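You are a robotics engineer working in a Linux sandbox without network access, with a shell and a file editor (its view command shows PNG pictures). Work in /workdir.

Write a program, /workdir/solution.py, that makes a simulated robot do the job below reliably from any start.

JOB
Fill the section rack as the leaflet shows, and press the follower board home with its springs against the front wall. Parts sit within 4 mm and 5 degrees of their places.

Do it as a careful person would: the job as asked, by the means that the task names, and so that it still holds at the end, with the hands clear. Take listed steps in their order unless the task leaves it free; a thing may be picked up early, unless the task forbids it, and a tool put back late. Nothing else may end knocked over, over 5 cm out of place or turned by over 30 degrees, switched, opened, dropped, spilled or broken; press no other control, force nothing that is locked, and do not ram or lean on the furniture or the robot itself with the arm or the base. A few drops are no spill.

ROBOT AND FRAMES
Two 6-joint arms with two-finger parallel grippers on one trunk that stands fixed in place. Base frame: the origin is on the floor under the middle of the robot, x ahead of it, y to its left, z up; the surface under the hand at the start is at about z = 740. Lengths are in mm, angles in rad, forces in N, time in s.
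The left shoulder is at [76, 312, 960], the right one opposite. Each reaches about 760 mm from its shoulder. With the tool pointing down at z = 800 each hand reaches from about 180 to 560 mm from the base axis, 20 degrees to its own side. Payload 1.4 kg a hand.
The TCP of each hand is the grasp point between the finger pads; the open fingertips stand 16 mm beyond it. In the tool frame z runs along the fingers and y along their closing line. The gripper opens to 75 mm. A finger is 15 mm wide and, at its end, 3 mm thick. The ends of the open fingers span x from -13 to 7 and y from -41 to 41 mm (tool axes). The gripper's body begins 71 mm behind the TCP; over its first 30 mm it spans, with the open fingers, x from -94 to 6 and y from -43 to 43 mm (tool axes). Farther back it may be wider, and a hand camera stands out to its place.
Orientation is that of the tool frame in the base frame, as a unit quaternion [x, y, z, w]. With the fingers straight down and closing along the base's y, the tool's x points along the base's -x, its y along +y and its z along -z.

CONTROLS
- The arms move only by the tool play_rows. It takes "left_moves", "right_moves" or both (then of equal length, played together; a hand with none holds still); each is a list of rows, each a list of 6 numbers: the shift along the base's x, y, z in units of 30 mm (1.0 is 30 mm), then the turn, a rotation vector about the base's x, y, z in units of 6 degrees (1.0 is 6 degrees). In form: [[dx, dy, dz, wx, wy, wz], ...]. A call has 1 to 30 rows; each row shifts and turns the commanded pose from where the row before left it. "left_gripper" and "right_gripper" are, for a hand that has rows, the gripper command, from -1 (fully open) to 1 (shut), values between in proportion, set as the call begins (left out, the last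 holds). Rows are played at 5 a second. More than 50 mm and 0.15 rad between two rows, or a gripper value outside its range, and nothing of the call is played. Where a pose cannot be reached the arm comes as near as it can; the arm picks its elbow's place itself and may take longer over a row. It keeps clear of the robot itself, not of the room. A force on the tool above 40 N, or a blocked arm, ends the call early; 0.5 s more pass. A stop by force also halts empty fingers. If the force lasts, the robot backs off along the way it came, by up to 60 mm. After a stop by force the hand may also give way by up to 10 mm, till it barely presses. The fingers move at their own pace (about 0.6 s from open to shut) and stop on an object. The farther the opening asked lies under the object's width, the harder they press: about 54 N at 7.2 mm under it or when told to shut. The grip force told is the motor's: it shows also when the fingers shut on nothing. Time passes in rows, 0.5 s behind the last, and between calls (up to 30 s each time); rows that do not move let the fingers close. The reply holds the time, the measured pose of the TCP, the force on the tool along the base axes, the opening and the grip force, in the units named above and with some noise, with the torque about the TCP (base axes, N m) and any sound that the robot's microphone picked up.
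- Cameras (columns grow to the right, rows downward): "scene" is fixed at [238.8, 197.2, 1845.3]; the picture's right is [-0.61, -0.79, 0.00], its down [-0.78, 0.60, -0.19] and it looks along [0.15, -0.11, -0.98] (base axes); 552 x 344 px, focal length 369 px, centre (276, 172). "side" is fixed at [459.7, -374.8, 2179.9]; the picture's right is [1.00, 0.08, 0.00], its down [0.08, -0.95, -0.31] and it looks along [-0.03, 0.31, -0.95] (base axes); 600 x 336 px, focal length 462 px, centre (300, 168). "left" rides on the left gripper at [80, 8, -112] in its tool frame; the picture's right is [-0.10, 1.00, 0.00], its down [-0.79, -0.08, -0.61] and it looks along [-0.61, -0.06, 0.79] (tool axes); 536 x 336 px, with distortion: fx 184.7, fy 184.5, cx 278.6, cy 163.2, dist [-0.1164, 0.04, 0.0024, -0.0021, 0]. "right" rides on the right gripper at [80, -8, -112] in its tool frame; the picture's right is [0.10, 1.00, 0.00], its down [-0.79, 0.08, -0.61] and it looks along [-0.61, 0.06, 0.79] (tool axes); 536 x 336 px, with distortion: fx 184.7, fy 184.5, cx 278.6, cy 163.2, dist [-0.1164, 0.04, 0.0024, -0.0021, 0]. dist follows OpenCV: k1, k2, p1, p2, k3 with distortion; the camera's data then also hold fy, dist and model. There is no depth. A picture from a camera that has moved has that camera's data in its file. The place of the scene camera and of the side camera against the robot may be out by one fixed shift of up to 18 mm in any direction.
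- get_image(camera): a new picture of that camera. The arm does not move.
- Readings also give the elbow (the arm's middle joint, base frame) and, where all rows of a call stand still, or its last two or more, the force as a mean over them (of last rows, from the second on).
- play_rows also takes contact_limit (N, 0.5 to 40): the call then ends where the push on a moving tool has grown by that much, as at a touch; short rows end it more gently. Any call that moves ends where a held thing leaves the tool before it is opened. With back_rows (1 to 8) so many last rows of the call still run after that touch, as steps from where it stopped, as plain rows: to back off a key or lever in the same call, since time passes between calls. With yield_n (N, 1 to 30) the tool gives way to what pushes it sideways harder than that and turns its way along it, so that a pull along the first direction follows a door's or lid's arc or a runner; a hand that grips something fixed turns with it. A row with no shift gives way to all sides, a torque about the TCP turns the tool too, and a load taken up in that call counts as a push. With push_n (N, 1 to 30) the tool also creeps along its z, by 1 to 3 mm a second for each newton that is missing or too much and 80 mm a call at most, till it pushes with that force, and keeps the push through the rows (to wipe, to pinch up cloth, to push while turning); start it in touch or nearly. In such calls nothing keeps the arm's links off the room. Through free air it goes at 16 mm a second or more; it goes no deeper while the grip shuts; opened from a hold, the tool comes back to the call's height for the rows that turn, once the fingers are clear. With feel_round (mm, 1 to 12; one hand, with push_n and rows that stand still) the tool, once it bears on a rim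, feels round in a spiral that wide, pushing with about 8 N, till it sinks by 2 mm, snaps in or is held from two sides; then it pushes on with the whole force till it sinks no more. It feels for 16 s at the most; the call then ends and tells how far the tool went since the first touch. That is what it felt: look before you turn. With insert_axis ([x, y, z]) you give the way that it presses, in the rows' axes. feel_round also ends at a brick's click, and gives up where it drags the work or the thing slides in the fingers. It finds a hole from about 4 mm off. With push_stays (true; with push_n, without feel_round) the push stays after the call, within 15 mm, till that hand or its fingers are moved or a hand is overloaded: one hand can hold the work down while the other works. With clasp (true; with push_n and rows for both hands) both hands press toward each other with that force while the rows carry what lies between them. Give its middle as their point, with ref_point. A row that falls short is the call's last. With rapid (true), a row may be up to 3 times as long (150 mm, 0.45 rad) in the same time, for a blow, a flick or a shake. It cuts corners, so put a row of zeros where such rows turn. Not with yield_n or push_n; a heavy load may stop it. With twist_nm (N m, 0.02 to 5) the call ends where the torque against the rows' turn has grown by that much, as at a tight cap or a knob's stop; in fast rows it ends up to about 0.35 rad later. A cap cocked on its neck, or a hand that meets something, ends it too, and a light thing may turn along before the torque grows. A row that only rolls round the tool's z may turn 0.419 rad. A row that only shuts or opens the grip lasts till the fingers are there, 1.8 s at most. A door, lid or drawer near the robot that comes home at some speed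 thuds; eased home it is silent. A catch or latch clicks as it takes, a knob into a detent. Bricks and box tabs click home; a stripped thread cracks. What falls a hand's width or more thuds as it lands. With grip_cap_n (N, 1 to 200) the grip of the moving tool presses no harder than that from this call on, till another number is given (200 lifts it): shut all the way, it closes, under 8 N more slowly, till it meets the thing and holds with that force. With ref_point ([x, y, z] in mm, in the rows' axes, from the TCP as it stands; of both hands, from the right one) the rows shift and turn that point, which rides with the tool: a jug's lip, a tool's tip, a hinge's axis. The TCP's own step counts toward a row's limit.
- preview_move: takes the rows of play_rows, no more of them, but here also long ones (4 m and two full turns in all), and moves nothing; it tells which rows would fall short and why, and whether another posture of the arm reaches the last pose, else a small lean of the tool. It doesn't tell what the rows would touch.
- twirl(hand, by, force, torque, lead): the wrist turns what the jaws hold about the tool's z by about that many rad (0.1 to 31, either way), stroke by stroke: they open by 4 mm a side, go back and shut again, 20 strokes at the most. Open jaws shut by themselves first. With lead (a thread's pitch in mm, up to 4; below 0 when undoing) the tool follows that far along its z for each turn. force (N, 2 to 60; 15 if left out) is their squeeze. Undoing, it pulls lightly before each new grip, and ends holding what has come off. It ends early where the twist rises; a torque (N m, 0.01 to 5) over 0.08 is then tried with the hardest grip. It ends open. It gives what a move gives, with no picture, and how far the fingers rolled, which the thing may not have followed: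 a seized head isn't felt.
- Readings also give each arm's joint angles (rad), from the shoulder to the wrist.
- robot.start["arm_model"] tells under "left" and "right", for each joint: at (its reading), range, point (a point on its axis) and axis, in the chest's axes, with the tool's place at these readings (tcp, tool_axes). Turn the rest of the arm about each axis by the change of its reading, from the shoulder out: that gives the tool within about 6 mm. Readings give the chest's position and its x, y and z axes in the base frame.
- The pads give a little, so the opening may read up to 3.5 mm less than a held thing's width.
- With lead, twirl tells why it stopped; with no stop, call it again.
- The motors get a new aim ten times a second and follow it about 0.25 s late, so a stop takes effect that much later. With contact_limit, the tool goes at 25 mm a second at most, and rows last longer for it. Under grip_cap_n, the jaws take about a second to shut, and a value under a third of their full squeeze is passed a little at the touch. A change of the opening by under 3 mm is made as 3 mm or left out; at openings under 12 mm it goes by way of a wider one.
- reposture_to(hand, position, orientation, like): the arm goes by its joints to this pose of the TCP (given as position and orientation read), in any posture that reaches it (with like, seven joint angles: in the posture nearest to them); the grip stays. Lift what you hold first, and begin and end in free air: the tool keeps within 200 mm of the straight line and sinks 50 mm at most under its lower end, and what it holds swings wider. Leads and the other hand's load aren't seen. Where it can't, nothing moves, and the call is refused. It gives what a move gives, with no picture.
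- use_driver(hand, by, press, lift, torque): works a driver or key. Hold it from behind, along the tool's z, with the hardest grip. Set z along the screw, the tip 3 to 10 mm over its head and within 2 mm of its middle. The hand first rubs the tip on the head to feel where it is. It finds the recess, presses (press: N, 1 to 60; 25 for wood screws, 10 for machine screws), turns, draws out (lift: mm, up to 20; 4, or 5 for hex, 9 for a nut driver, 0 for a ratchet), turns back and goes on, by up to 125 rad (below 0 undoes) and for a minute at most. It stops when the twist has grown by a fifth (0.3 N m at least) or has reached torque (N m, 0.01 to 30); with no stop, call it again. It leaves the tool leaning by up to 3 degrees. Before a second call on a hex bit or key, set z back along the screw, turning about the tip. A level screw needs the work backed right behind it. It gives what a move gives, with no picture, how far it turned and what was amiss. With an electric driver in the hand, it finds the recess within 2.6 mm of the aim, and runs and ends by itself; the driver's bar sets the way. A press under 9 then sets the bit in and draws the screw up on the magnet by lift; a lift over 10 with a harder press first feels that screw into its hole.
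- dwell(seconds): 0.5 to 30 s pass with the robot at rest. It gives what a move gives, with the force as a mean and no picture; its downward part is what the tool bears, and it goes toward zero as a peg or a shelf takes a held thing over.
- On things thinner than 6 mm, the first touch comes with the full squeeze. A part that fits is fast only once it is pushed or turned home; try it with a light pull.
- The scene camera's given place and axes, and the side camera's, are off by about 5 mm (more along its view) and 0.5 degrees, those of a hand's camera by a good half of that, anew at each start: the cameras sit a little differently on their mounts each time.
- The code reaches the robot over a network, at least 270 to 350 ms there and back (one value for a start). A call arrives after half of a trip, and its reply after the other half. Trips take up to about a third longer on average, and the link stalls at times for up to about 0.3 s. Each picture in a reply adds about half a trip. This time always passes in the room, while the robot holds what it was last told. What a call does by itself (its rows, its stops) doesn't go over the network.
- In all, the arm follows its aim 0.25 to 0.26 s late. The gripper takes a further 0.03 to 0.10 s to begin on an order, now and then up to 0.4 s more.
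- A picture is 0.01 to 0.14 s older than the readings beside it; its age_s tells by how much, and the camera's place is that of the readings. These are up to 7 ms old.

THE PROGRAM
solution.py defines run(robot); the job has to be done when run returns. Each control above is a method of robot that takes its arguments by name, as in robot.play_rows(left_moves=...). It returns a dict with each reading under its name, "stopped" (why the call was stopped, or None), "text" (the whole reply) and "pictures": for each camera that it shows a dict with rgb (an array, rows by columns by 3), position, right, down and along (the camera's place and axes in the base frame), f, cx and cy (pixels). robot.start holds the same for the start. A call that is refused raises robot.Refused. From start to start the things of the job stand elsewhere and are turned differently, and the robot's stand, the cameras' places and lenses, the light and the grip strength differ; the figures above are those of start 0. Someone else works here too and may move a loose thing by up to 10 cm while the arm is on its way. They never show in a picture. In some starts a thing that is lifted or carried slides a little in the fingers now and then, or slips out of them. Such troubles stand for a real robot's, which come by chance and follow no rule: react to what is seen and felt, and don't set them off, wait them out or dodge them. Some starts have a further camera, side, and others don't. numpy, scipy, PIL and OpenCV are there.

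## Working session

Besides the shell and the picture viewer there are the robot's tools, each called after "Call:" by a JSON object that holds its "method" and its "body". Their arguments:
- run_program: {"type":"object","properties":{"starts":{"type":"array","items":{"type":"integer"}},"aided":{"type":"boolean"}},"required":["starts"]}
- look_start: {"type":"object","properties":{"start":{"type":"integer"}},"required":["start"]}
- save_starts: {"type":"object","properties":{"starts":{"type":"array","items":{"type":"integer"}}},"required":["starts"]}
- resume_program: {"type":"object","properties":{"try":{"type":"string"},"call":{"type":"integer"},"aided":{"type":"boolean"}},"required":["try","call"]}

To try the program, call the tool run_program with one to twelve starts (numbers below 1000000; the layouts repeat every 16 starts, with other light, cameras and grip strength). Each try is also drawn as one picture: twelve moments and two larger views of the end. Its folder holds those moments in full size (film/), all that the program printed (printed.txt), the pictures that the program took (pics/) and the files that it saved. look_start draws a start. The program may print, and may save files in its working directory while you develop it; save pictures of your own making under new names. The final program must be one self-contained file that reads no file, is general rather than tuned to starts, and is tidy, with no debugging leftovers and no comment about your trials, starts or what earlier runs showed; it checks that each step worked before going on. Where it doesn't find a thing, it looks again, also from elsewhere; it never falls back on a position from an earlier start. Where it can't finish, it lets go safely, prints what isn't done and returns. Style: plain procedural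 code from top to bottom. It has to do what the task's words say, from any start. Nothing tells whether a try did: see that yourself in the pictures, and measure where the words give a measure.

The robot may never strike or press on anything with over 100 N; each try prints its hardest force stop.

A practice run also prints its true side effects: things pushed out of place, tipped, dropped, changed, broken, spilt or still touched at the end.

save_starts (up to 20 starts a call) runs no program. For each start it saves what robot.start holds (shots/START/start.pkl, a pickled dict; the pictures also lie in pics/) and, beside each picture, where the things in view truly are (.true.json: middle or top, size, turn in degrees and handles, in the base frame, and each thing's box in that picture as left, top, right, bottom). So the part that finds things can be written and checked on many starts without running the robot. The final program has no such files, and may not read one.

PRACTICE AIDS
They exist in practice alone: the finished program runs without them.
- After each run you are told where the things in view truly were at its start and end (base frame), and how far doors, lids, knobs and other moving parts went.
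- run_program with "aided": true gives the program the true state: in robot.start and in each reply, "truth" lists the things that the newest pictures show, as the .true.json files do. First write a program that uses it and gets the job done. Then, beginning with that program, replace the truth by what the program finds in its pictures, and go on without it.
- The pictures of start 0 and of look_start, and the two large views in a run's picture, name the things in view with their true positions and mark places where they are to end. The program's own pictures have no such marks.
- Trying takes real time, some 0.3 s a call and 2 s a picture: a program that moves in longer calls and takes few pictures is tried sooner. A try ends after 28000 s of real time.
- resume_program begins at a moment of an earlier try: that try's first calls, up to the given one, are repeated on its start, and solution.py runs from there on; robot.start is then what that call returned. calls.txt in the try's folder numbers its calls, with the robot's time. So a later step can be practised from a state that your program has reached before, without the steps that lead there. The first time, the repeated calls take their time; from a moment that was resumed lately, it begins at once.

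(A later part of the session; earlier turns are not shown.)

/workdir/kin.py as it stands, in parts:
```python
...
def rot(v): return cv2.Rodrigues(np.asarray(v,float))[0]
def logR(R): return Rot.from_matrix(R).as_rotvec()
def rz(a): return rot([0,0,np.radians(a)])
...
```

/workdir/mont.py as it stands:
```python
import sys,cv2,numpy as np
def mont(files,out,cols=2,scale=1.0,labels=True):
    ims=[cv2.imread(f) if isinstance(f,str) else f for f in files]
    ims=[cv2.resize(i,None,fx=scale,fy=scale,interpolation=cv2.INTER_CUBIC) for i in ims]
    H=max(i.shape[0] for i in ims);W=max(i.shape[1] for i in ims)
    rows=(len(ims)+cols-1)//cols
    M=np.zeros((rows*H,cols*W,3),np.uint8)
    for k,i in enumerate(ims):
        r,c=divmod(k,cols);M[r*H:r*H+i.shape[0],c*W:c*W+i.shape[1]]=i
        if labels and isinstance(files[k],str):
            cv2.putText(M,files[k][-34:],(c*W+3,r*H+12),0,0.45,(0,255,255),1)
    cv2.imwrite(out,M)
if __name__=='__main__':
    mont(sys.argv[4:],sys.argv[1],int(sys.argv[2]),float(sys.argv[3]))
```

```bash
cd /workdir; head -52 runs/004_start5/printed.txt | cut -c1-130; P=runs/004_start5/pics; L=($(ls $P/*.png | grep -v 000_)); echo ${#L[@]}; python3 mont.py v/a.png 3 1.15 ${L[@]:0:12}; python3 mont.py v/b.png 3 1.15 ${L[@]:12:12}; python3 -c "
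import json,pickle,numpy as np
for s in [0,16,1,17,5,21,53,101,70005]:
    T=json.load(open(f'shots/{s}/pics/000_side.true.json'))['things']
    st=pickle.load(open(f'shots/{s}/start.pkl','rb'))
    print(s,[(int(t['centre'][0]),int(t['centre'][1]),int(t['yaw'])) for t in T if t['name'] in('section rack','comb section')][:5],[ (c,np.round(p['position']).tolist(),p['f']) for c,p in st['pictures'].items() if c in('side','scene')],st['pictures']['left']['f'])
"
```

```text
right [ 300. -380.  980.] err [-0.3  0.7  7.1] [-0.8 -0.7 -0.2] F [-0.1, 0.8, 0.7] w 75.1 t 1.7
left [330.  60. 950.] err [-7.6  2.7  2.2] [0.  1.  0.9] F [-3.6, 2.9, -0.7] w 75.1 t 4.2
left [330.  60. 900.] err [ 0.1 -1.6 10.8] [-0.7 -1.1 -1.3] F [-0.4, -0.6, 2.0] w 75.1 t 7.0
left [400.  60. 890.] err [-1.4 -1.4  4.1] [-0.5 -1.   0.3] F [-3.3, 2.8, -1.0] w 75.1 t 9.4
left [440. 100. 890.] err [0.  0.4 5.2] [-0.3 -1.1  0.8] F [-5.4, 2.0, -1.2] w 75.1 t 11.6
left [440. 140. 890.] err [-1.9  0.2 -9.6] [1.  1.5 0.7] F [4.7, -2.2, -0.1] w 75.1 t 14.1
left [360. 120. 890.] err [ 0.7  3.2 -5.5] [ 0.8  1.1 -0.4] F [3.0, -0.9, 0.2] w 75.1 t 17.8
left [360. 160. 890.] err [-1.7 -2.  -4.5] [ 0.8  1.  -1.6] F [2.0, -2.7, 0.1] w 75.1 t 20.1
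left [360.  20. 890.] err [1.4 2.6 5.1] [-0.8 -0.6  1.5] F [-2.9, 3.3, -0.6] w 75.1 t 26.6
left [360. -20. 890.] err [0.7 1.9 6. ] [-0.9 -0.7 -0.6] F [-3.2, 3.6, -1.6] w 75.1 t 28.9
left [360.  40. 900.] err [-3.8 -1.5 -7.5] [1.4 1.1 0.5] F [2.3, -2.9, 0.6] w 75.1 t 31.6
left [280. 262. 890.] err [ 0.2  0.  -0.7] [ 0.8  1.  -1.3] F [1.6, 0.5, -0.9] w 75.1 t 36.9
left [330. 262. 880.] err [-6.4 -0.  -0.3] [ 0.6  0.3 -0. ] F [-2.7, -0.2, -0.1] w 75.1 t 39.1
STOP None ["left hand out of reach, approached as far as the arm can: row 3 (row 3: the arm would meet the robot's body; short by 
left [250.7 262.9 884.2] err [0. 0. 0.] [0. 0. 0.] F [0.8, 0.2, 0.8] w 75.1 t 41.1
left [375. 406. 890.] err [ 3.9 -1.7  0.4] [ 1.  -2.9  1.3] F [-3.1, -1.3, -0.2] w 75.1 t 44.4
left [375. 460. 890.] err [ 7.  -6.   1.4] [ 2.6 -0.5 -1.1] F [-2.7, -2.0, -0.3] w 75.1 t 48.9
left [300. 406. 890.] err [ 4.6  1.9 -3.5] [ 0.3 -1.   2.1] F [2.5, 1.5, 0.4] w 75.1 t 53.3
right [ 375. -304.  900.] err [-7.8 -3.6  0.8] [-0.2  1.1  0.5] F [-3.0, 0.6, 0.2] w 75.1 t 55.9
right [ 300. -290.  900.] err [-0.6 -4.1  0. ] [-0.2  1.1  0.1] F [2.3, 0.1, 0.8] w 75.1 t 58.4
right [ 400. -290.  890.] err [-1.3 -1.6  1.7] [-0.2 -0.7  0.1] F [-2.8, 1.0, -1.0] w 75.1 t 60.8
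right [ 330. -300.  890.] err [-0.4  1.6 -1.4] [-0.2  1.1  1.3] F [2.2, -0.4, -0.1] w 75.1 t 65.3
right [ 330. -340.  890.] err [-6.6  3.1 -0.7] [-0.2  1.  -0.2] F [-1.7, 1.0, -0.1] w 75.1 t 67.5
right [ 320. -280.  890.] err [ 5.7  3.7 -1.4] [ 1.4 -0.   0.4] F [2.3, 0.2, 0.4] w 75.1 t 69.9
left [400. 200. 930.] err [ 5.3 -1.8  0.8] [-0.3 -3.3 -0.5] F [-2.1, 1.1, -0.8] w 75.1 t 73.3
left [401.5 200.  930. ] err [ 4.6 -1.8  0.4] [-0.3 -3.2 -0.3] F [-3.2, 1.1, -0.9] w 75.1 t 74.8
left [403. 200. 930.] err [ 4.9 -1.6  1.2] [-0.3 -3.3 -0.2] F [-5.0, 0.9, -1.9] w 75.1 t 76.3
left [404.5 200.  930. ] err [ 4.4 -2.   1. ] [-0.3 -3.3 -0.2] F [-3.4, 1.1, -1.3] w 75.1 t 77.9
left [406. 200. 930.] err [ 4.2 -1.7  1.4] [-0.3 -3.3 -0.2] F [-3.3, 0.9, -1.3] w 75.1 t 79.4
left [407.5 200.  930. ] err [ 4.9 -2.3  1.2] [-0.3 -3.3 -0.2] F [-4.2, 0.0, -1.0] w 75.1 t 80.9
left [409. 200. 930.] err [ 3.9 -2.2  1. ] [-0.2 -3.2 -0.1] F [-3.8, 1.0, -1.2] w 75.1 t 82.5
left [410.5 200.  930. ] err [ 4.  -2.8  0.8] [-0.2 -3.2 -0.1] F [-3.9, 0.3, -1.3] w 75.1 t 83.9
left [412. 200. 930.] err [ 4.6 -3.   0.9] [-0.3 -3.3 -0.1] F [-3.5, 1.2, -2.0] w 75.1 t 85.4
left [410.5 200.  930. ] err [ 6.3 -3.   1.2] [-0.3 -3.4 -0.1] F [-1.5, 0.7, -0.2] w 75.1 t 87.0
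left [409. 200. 930.] err [ 7.9 -3.2  1.3] [-0.3 -3.4 -0.1] F [-1.7, 0.5, -0.9] w 75.1 t 88.4
left [407.5 200.  930. ] err [ 9.6 -3.4  1.6] [-0.3 -3.4 -0.1] F [-0.2, -1.2, 0.1] w 75.1 t 89.8
left [406. 200. 930.] err [11.  -4.   1.8] [-0.3 -3.6 -0.2] F [2.7, -0.4, 1.2] w 75.1 t 91.3
left [404.5 200.  930. ] err [10.1 -3.4 -0.1] [-0.1 -3.  -0.2] F [3.2, -0.3, 0.3] w 75.1 t 92.7
left [403. 200. 930.] err [ 8.8 -2.5 -2.8] [-0.  -2.3 -0.2] F [2.2, -0.4, 0.4] w 75.1 t 94.2
left [401.5 200.  930. ] err [ 8.4 -2.4 -4.4] [ 0.1 -1.9 -0.2] F [2.3, -1.0, -0.1] w 75.1 t 95.6
left [400. 200. 930.] err [ 7.4 -1.9 -5.9] [ 0.3 -1.4 -0.3] F [3.5, -1.3, 0.6] w 75.1 t 97.1
left [400.  201.5 930. ] err [ 6.  -2.  -7.4] [ 0.3 -1.  -0.1] F [3.0, -0.7, 0.6] w 75.1 t 98.6
left [400. 203. 930.] err [ 6.  -3.  -7.4] [ 0.3 -1.  -0.1] F [3.5, -1.1, 1.3] w 75.1 t 100.1
left [400.  204.5 930. ] err [ 5.7 -4.1 -7.5] [ 0.3 -1.  -0.1] F [3.5, -1.5, 1.2] w 75.1 t 101.5
left [400. 206. 930.] err [ 5.6 -5.2 -7.5] [ 0.3 -1.  -0.1] F [3.7, -1.5, 0.7] w 75.1 t 103.0
left [400.  207.5 930. ] err [ 5.6 -5.8 -7.9] [ 0.3 -1.   0.1] F [3.6, -0.9, 0.9] w 75.1 t 104.5
left [400. 209. 930.] err [ 5.3 -5.3 -8.9] [ 0.5 -0.9  0.3] F [4.6, -2.2, 1.4] w 75.1 t 106.0
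left [400.  210.5 930. ] err [ 5.2 -6.  -8.4] [ 0.5 -0.9  0.5] F [3.9, -1.3, 1.2] w 75.1 t 107.5
left [400. 212. 930.] err [ 5.6 -5.5 -8.6] [ 0.5 -0.9  0.6] F [3.0, -1.6, 0.1] w 75.1 t 109.0
left [400.  210.5 930. ] err [ 5.5 -4.  -8.6] [ 0.5 -0.9  0.7] F [2.4, -0.1, 0.0] w 75.1 t 110.4
left [400. 209. 930.] err [ 5.3 -3.  -8.5] [ 0.5 -0.9  0.6] F [3.1, -1.2, 0.2] w 75.1 t 111.9
left [400.  207.5 930. ] err [ 4.9 -2.2 -8.6] [ 0.5 -0.9  0.5] F [3.2, -0.3, 0.6] w 75.1 t 113.3
22
0 [(501, 31, 3), (625, 242, -67), (648, -176, -82), (508, 280, -81), (498, -173, -80)] [('scene', [239.0, 197.0, 1845.0], 369.1), ('side', [460.0, -375.0, 2180.0], 461.6)] 184.7
16 [(501, 31, 3), (625, 242, -67), (648, -176, -82), (508, 280, -81), (498, -173, -80)] [('scene', [149.0, 824.0, 1230.0], 387.8), ('side', [448.0, 191.0, 1809.0], 352.9)] 184.7
1 [(486, 77, -90), (561, 332, -93), (580, -123, -92), (476, 335, -82), (487, -129, -88)] [('scene', [-41.0, 771.0, 1260.0], 472.6), ('side', [463.0, 313.0, 2154.0], 461.6)] 184.7
17 [(486, 77, -90), (561, 332, -93), (580, -123, -92), (476, 334, -82), (487, -129, -88)] [('scene', [235.0, 921.0, 1195.0], 446.1), ('side', [24.0, 331.0, 2142.0], 461.6)] 184.7
5 [(360, 40, -90), (463, 286, -93), (491, -180, 84), (379, 270, -76), (394, -193, -81)] [('scene', [178.0, 894.0, 1188.0], 403.6), ('side', [359.0, 346.0, 2143.0], 441.8)] 184.7
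21 [(360, 40, -90), (463, 286, -93), (491, -180, 84), (379, 270, -76), (394, -193, -81)] [('scene', [45.0, 872.0, 1147.0], 423.1), ('side', [20.0, 404.0, 2093.0], 461.6)] 184.7
53 [(360, 40, -90), (463, 286, -93), (491, -180, 84), (379, 270, -76), (394, -193, -81)] [('scene', [240.0, 881.0, 1252.0], 415.7), ('side', [424.0, 247.0, 2158.0], 459.1)] 184.7
101 [(360, 40, -90), (463, 286, -93), (491, -180, 84), (379, 270, -76), (394, -193, -81)] [('scene', [130.0, 882.0, 1198.0], 442.1), ('side', [707.0, 284.0, 2089.0], 461.6)] 184.7
70005 [(360, 40, -90), (463, 286, -93), (491, -180, 84), (379, 270, -76), (394, -193, -81)] [('scene', [205.0, 897.0, 1190.0], 441.4), ('side', [470.0, 181.0, 1804.0], 346.1)] 184.7
```

View /workdir/v/a.png

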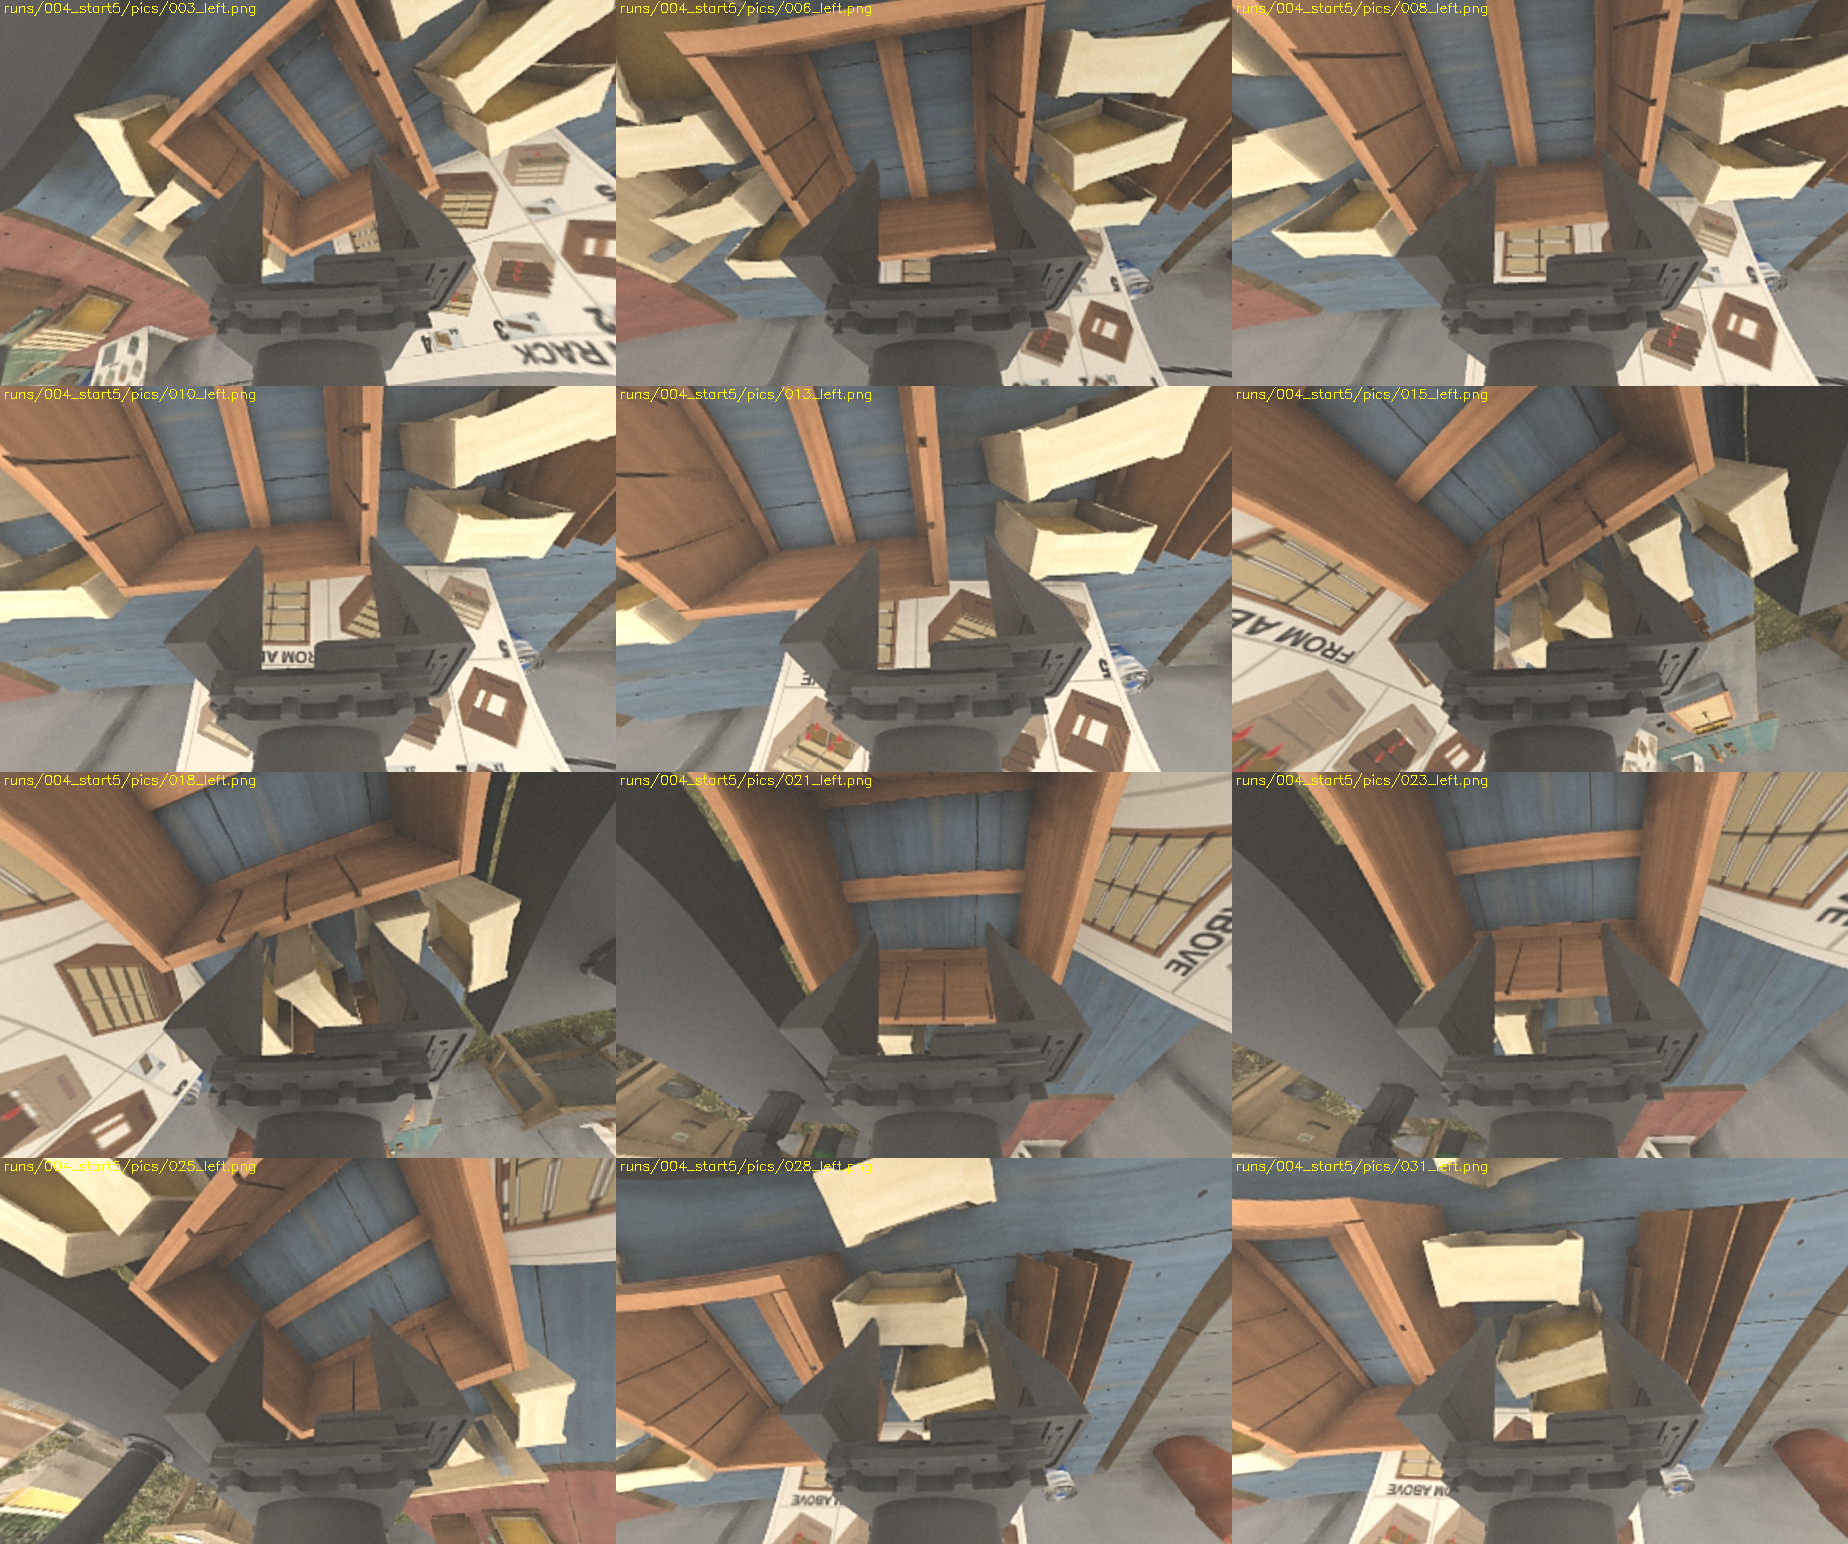

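View /workdir/v/b.png

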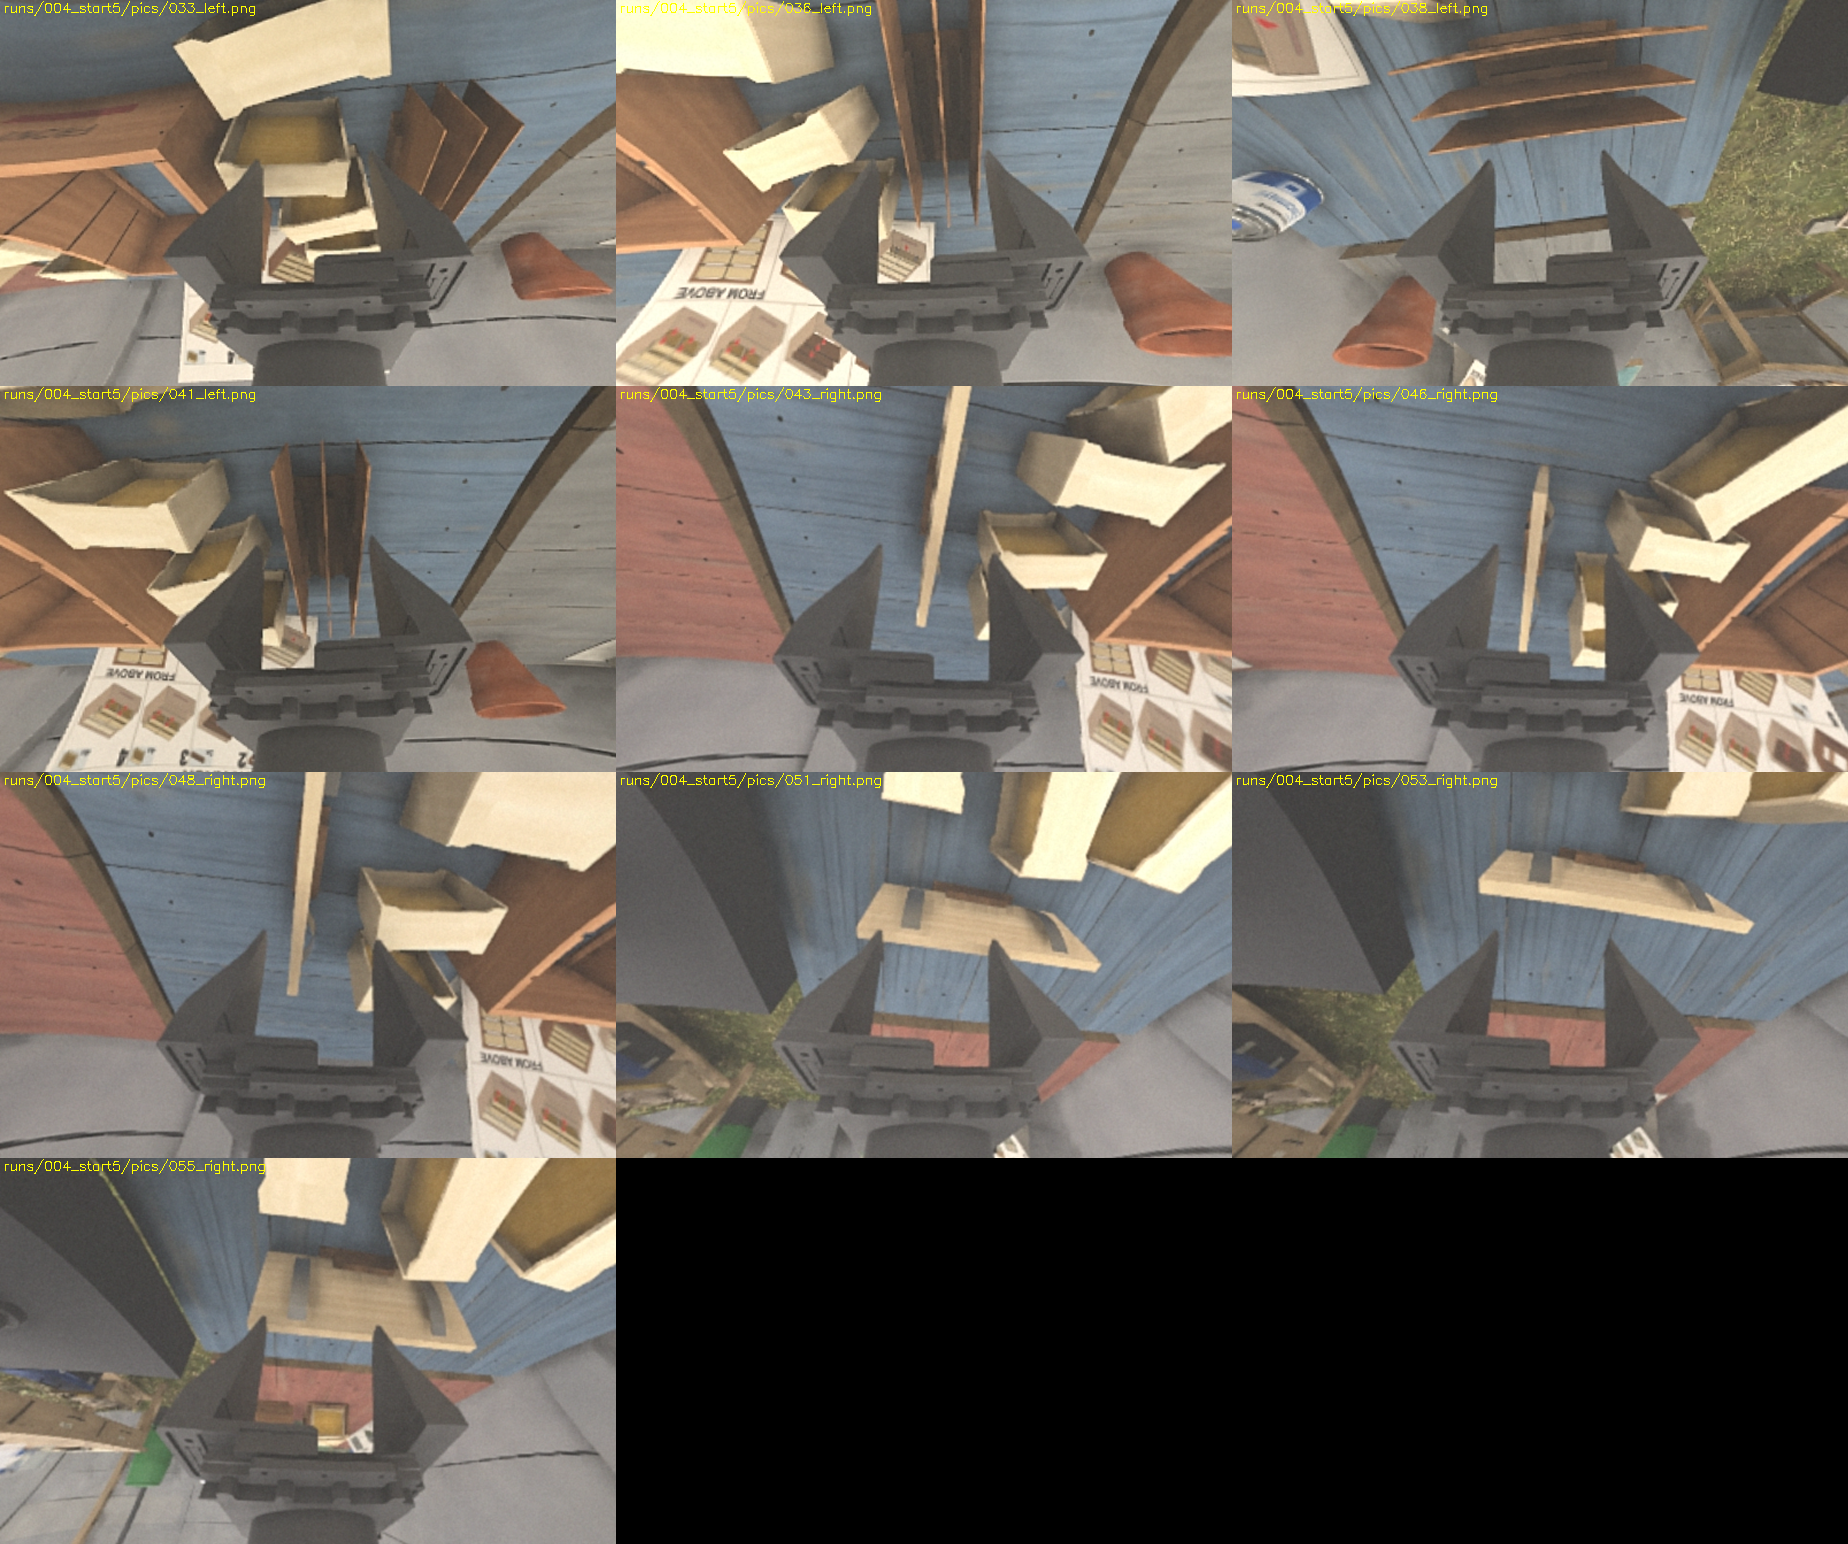

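```bash
cd /workdir; cat > vis0.py <<'E'
from kin import *
from scipy.optimize import least_squares
def inv(M): return T(M[:3,:3].T,-M[:3,:3].T@M[:3,3])
def tf(M,P): return np.asarray(P)@M[:3,:3].T+M[:3,3]
def twist(x): return T(rot(x[3:]),x[:3])
def campose(p):
    R=Rot.from_matrix(np.array([p['right'],p['down'],p['along']]).T).as_matrix()
    return T(R,p['position'])
def project(p,X):
    z=np.maximum(X[:,2],1e-3);x=X[:,0]/z;y=X[:,1]/z
    if 'dist' in p:
        k1,k2,p1,p2,k3=p['dist'];r2=np.minimum(x*x+y*y,9);g=1+r2*(k1+r2*(k2+r2*k3))
        x,y=x*g+2*p1*x*y+p2*(r2+2*x*x),y*g+p1*(r2+2*y*y)+2*p2*x*y
    return np.c_[p['f']*x+p['cx']+OFF,p.get('fy',p['f'])*y+p['cy']+OFF]
OFF=0.0
def box(x0,x1,y0,y1,z0,z1): return (np.array([x0,y0,z0],float),np.array([x1,y1,z1],float))
G0=dict(a=109,b=113,s0=-37,s1=13,s2=63,sw=3,sd=5,sz=18,lz=8,lw=10,cw=10,nw=21,n0=40,n1=44,ft=5)
def rack(g):
    a,b,H=g['a'],g['b'],116;E=[]
    def add(p,q,tag):E.append((p,q,tag))
    for s in(-1,1):
        add((s*121,-125,H),(s*121,125,H),'out');add((-121,s*125,H),(121,s*125,H),'out')
        add((s*121,-125,0),(s*121,125,0),'foot');add((-121,s*125,0),(121,s*125,0),'foot')
        add((s*a,-b,H),(s*a,b,H),'in');add((-a,s*b,H),(a,s*b,H),'in')
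        for t in(-1,1): add((s*121,t*125,0),(s*121,t*125,H),'vert')
        add((s*g['cw'],-b,g['lz']),(s*g['cw'],b,g['lz']),'bar')
        add((s*(a-g['lw']),-b,g['lz']),(s*(a-g['lw']),b,g['lz']),'ledge')
        for t in(-1,1): add((t*(g['cw']+2),s*b,0),(t*(a-g['lw']-2),s*b,0),'floor')
        for k in range(3):
            y=g['s%d'%k]; add((s*a,y,g['sz']+5),(s*a,y,H-3),'slot')
    B=[box(-121,-a,-125,125,0,H),box(a,121,-125,125,0,H),box(-a,a,-125,-b,0,H),box(-a,a,b,125,0,H),box(-g['cw'],g['cw'],-b,b,0,g['lz']),box(-a,-a+g['lw'],-b,b,0,g['lz']),box(a-g['lw'],a,-b,b,0,g['lz'])]
    return E,B
def section(g):
    E=[];H=108
    for s in(-1,1):
        E.append(((s*54,-24,H),(s*54,24,H),'top'))
        E.append(((-g['n0'],s*g['nw'],H),(g['n0'],s*g['nw'],H),'top'))
        E.append(((s*54,-24,0),(s*54,24,0),'foot'))
        for t in(-1,1):
            E.append(((t*g['n1'],s*24,H),(t*54,s*24,H),'top'))
            E.append(((t*54,s*24,0),(t*54,s*24,H),'vert'))
    return E,[box(-54,54,-g['nw'],g['nw'],0,H),box(-54,-g['n1'],-24,24,0,H),box(g['n1'],54,-24,24,0,H)]
def slab(L,W,H):
    E=[]
    for s in(-1,1):
        E.append(((-L,s*W,H),(L,s*W,H),'top'));E.append(((s*L,-W,H),(s*L,W,H),'top'));E.append(((-L,s*W,0),(L,s*W,0),'foot'))
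        for t in(-1,1):E.append(((s*L,t*W,0),(s*L,t*W,H),'vert'))
    return E,[box(-L,L,-W,W,0,H)]
def sep(g):
    return [((-113,0,88),(113,0,88),'line'),((113,0,0),(113,0,88),'vert'),((-113,0,0),(-113,0,88),'vert')],[box(-113,113,-1,1,0,88)]
MODELS={'section rack':rack,'comb section':section,'separator':sep,'sprung follower board':lambda g:slab(108,g['ft'],108)}
def truth_objs(things):
    O=[]
    for t in things:
        if t['name'] in MODELS:
            M=T(rz(t['yaw']),t['centre'][:2]+[t['foot_top_z'][0]])
            if t['name'][:2]=='sp': M=M@T(p=(0,5.5,0))
            O.append([t['name'],M])
    return O
def hidden(P,eye,objs,g):
    h=np.zeros(len(P),bool)
    for n,M in objs:
        I=inv(M);e=tf(I,eye);D=tf(I,P)-e;D[np.abs(D)<1e-9]=1e-9
        for lo,hi in MODELS[n](g)[1]:
            t0=(lo+.3-e)/D;t1=(hi-.3-e)/D
            a=np.minimum(t0,t1).max(1);b=np.maximum(t0,t1).min(1)
            h|=(a<b)&(a<1-1.5/np.linalg.norm(D,axis=1))&(b>0)
    return h
def samples(objs,g,step=6):
    S=[]
    for i,(n,M) in enumerate(objs):
        for j,(p,q,tag) in enumerate(MODELS[n](g)[0]):
            k=max(1,int(np.linalg.norm(np.subtract(p,q))/step))
            S+=[(i,j,(m+.5)/k,tag in('slot',),tag=='line') for m in range(k)]
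    return np.array(S,float)
def points(S,objs,g):
    P=np.zeros((len(S),3));D=P.copy()
    for i,(n,M) in enumerate(objs):
        m=S[:,0]==i
        if not m.any():continue
        E=MODELS[n](g)[0];A=np.array([e[0] for e in E],float);B=np.array([e[1] for e in E],float)
        j=S[m,1].astype(int);P[m]=tf(M,A[j]+(B-A)[j]*S[m,2:3]);d=(B-A)[j]@M[:3,:3].T;D[m]=d/np.linalg.norm(d,axis=1)[:,None]
    return P,D
def gripmask(p,c):
    m=np.zeros(p['rgb'].shape[:2],np.uint8)
    if c in('left','right'):
        im=cv2.GaussianBlur(p['rgb'],(0,0),1.2).astype(int)
        d=((im.max(2)-im.min(2)<22)&(im.max(2)<115)).astype(np.uint8)
        d[:125]=0;d[:,:130]=0;d[:,430:]=0
        m=cv2.dilate(cv2.morphologyEx(d,cv2.MORPH_OPEN,np.ones((3,3))),np.ones((7,7)))
    return m
def visible(p,c,C,objs,g,S):
    P,D=points(S,objs,g);I=inv(C);X=tf(I,P);uv=project(p,X);t=project(p,tf(I,P+D))-uv
    H,W=p['rgb'].shape[:2]
    ok=(X[:,2]>20)&(uv[:,0]>3)&(uv[:,0]<W-4)&(uv[:,1]>3)&(uv[:,1]<H-4)&(np.linalg.norm(t,axis=1)>0.15)
    ok&=~hidden(P,C[:3,3],objs,g)
    if 'mask' not in p:p['mask']=gripmask(p,c)
    ok[ok]&=p['mask'][uv[ok,1].astype(int),uv[ok,0].astype(int)]==0
    t=t[ok]/np.linalg.norm(t[ok],axis=1)[:,None]
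    return S[ok],P[ok],uv[ok],np.c_[-t[:,1],t[:,0]]
def profile(p,S,uv,n,R,ds=0.5):
    s=np.arange(-R-2,R+2.01,ds);im=p['rgb'].astype(np.float32);A=0
    for w in(-1.5,0,1.5):
        xy=(uv[:,None]+n[:,None]*s[None,:,None]+w*np.c_[n[:,1],-n[:,0]][:,None]).astype(np.float32)
        A=A+cv2.remap(im,xy[...,0],xy[...,1],cv2.INTER_LINEAR,borderMode=cv2.BORDER_REPLICATE)/3
    A=np.sqrt(A+1)*16
    k=int(1/ds);K=2*k
    g=np.linalg.norm(A[:,K+k:-K+k]-A[:,K-k:-K-k],axis=2)
    L=A.mean(2);rid=2*(L[:,:-2*K]+L[:,2*K:]-2*L[:,K:-K])
    g=np.where(S[:,3:4]>0,np.maximum(rid,0),g);g=np.where(S[:,4:5]>0,np.maximum(-rid,0),g)
    return s[K:-K],g
def peaks(s,g,sig):
    pk=np.zeros_like(g,bool);pk[:,1:-1]=(g[:,1:-1]>=g[:,:-2])&(g[:,1:-1]>g[:,2:])
    sc=pk*np.minimum(g,60)*np.exp(-.5*(s/sig)**2);j=np.clip(sc.argmax(1),1,len(s)-2);i=np.arange(len(g))
    a,b,c=g[i,j-1],g[i,j],g[i,j+1]
    d=s[j]+(s[1]-s[0])*np.clip(.5*(a-c)/np.minimum(a-2*b+c,-1e-6),-.5,.5)
    return d,np.clip((b-8)/25,0,1)*(sc.max(1)>0)
def fitcam(p,c,C,objs,g,S0,Rs=(14,10,7,5,3,2,2)):
    for R in Rs:
        S,P,uv,n=visible(p,c,C,objs,g,S0)
        if len(S)<10:return C,0
        s,gr=profile(p,S,uv,n,R);d,w=peaks(s,gr,R*.7);tg=uv+n*d[:,None];X=tf(inv(C),P)
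        f=lambda x:np.r_[w*((project(p,tf(twist(x),X))-tg)*n).sum(1),x[:3]*.05,x[3:]*5]
        x=least_squares(f,np.zeros(6),loss='cauchy',f_scale=max(R/5,.5),x_scale=[1,1,1,.005,.005,.005],max_nfev=10).x
        C=C@inv(twist(x))
    return C,(w*(np.abs(d)<1)).sum()/len(w)
def draw(p,c,C,objs,g,k=2):
    im=cv2.resize(p['rgb'][...,::-1],None,fx=k,fy=k,interpolation=cv2.INTER_CUBIC)
    S,P,uv,n=visible(p,c,C,objs,g,samples(objs,g,3))
    for u in (uv+.5)*k-.5: cv2.circle(im,(int(round(u[0])),int(round(u[1]))),0 if k<3 else 1,(255,0,255),-1)
    return im
E
cat > t1.py <<'E'
from vis0 import *
from mont import mont
import json
L=pickle.load(open('runs/004_start5/log.pkl','rb'))
objs=truth_objs(json.load(open('shots/5/pics/000_side.true.json'))['things'])
g=dict(G0);S0=samples(objs,g)
out=[];ims=[];rng=np.random.default_rng(0)
for e in L:
    if e['kind']!='pic':continue
    c=e['c'];p=e['r']['pictures'][c];C0=campose(p)
    tool=T(Rot.from_quat(e['last'][c+'_orientation']).as_matrix(),e['last'][c+'_position'])
    starts=[C0]+[T(p=tool[:3,3])@twist(np.r_[rng.normal(0,4,3),rng.normal(0,.035,3)])@T(p=-tool[:3,3])@C0 for _ in range(10)]
    C,sc=max((fitcam(p,c,C1,objs,g,S0) for C1 in starts),key=lambda r:r[1])
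    D=C@inv(C0)
    print(c,np.round(tool[:3,3]),'tcp err',np.round(tf(D,tool[:3,3])-tool[:3,3],1),'rot',np.round(np.degrees(logR(D[:3,:3])),1),round(sc,2))
    out.append((c,p,C,tool,e['last']));ims.append(draw(p,c,C,objs,g))
pickle.dump((out,objs),open('fit5.pkl','wb'))
mont([ims[i] for i in(0,3,6,10)],'v/a.png',2,.85)
E
time python3 t1.py
```

```text
left [322.  63. 952.] tcp err [10.8 16.  -1.2] rot [3.7 3.5 0.2] 0.65
left [330.  58. 911.] tcp err [ 9.4 18.2 -0.9] rot [ 3.5  3.7 -0.2] 0.63
left [399.  59. 894.] tcp err [ 8.5 15.3 -0.6] rot [ 3.1  3.7 -0. ] 0.55
left [440. 100. 895.] tcp err [ 7.5 14.7 -0.1] rot [2.3 4.2 0.1] 0.49
left [438. 140. 880.] tcp err [ 6.3 12.1 -0.8] rot [ 2.   5.1 -0.1] 0.53
left [361. 123. 884.] tcp err [ -2.   18.2 -12.7] rot [ 3.1 -0.4  1.2] 0.28
left [358. 158. 886.] tcp err [-2.6 13.7 -3.1] rot [ 2.   4.7 -0.1] 0.57
left [361.  23. 895.] tcp err [12.8  7.3 -7.2] rot [3.6 2.9 0.4] 0.45
left [361. -18. 896.] tcp err [13.3  9.2 -7.5] rot [3.8 2.6 0.2] 0.5
left [356.  38. 892.] tcp err [  5.1   7.8 -13.6] rot [-2.5  3.2 -0.3] 0.21
left [280. 262. 889.] tcp err [5.2 7.2 1.1] rot [ 0.8  4.4 -0.1] 0.62
left [324. 262. 880.] tcp err [5.3 6.5 1.8] rot [ 0.7  4.4 -0.1] 0.61
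left [251. 263. 884.] tcp err [ 4.4  9.6 -4. ] rot [0.7 4.7 0.2] 0.65
left [379. 404. 890.] tcp err [ 5.9 -3.7  3.5] rot [-1.1  4.3  0.3] 0.69
left [382. 454. 891.] tcp err [  4.2 -17.4   3.2] rot [6.6 3.8 0.2] 0.86
left [305. 408. 886.] tcp err [ 4.5 -2.7 -2.1] rot [-2.3  4.4  0.4] 0.68
right [ 367. -308.  901.] tcp err [ 1.1 -1.7 -2.2] rot [-0.  -1.   2.9] 0.64
right [ 299. -294.  900.] tcp err [ 2.6 -1.7 -3.3] rot [ 0.1 -0.9  2.9] 0.67
right [ 399. -292.  892.] tcp err [ 1.3 -1.4 -2.1] rot [-0.1 -1.3  2.8] 0.72
right [ 330. -298.  889.] tcp err [-1.5 -0.3 -2.7] rot [ 0.7 -1.3  3. ] 0.74
right [ 323. -337.  889.] tcp err [-3.  -1.3 -5.6] rot [ 0.6 -1.8  3.2] 0.69
right [ 326. -276.  889.] tcp err [-0.8 -1.  -1.6] rot [ 1.3 -0.8  2.7] 0.76
real	0m36.248s
user	0m35.793s
sys	0m0.183s
```

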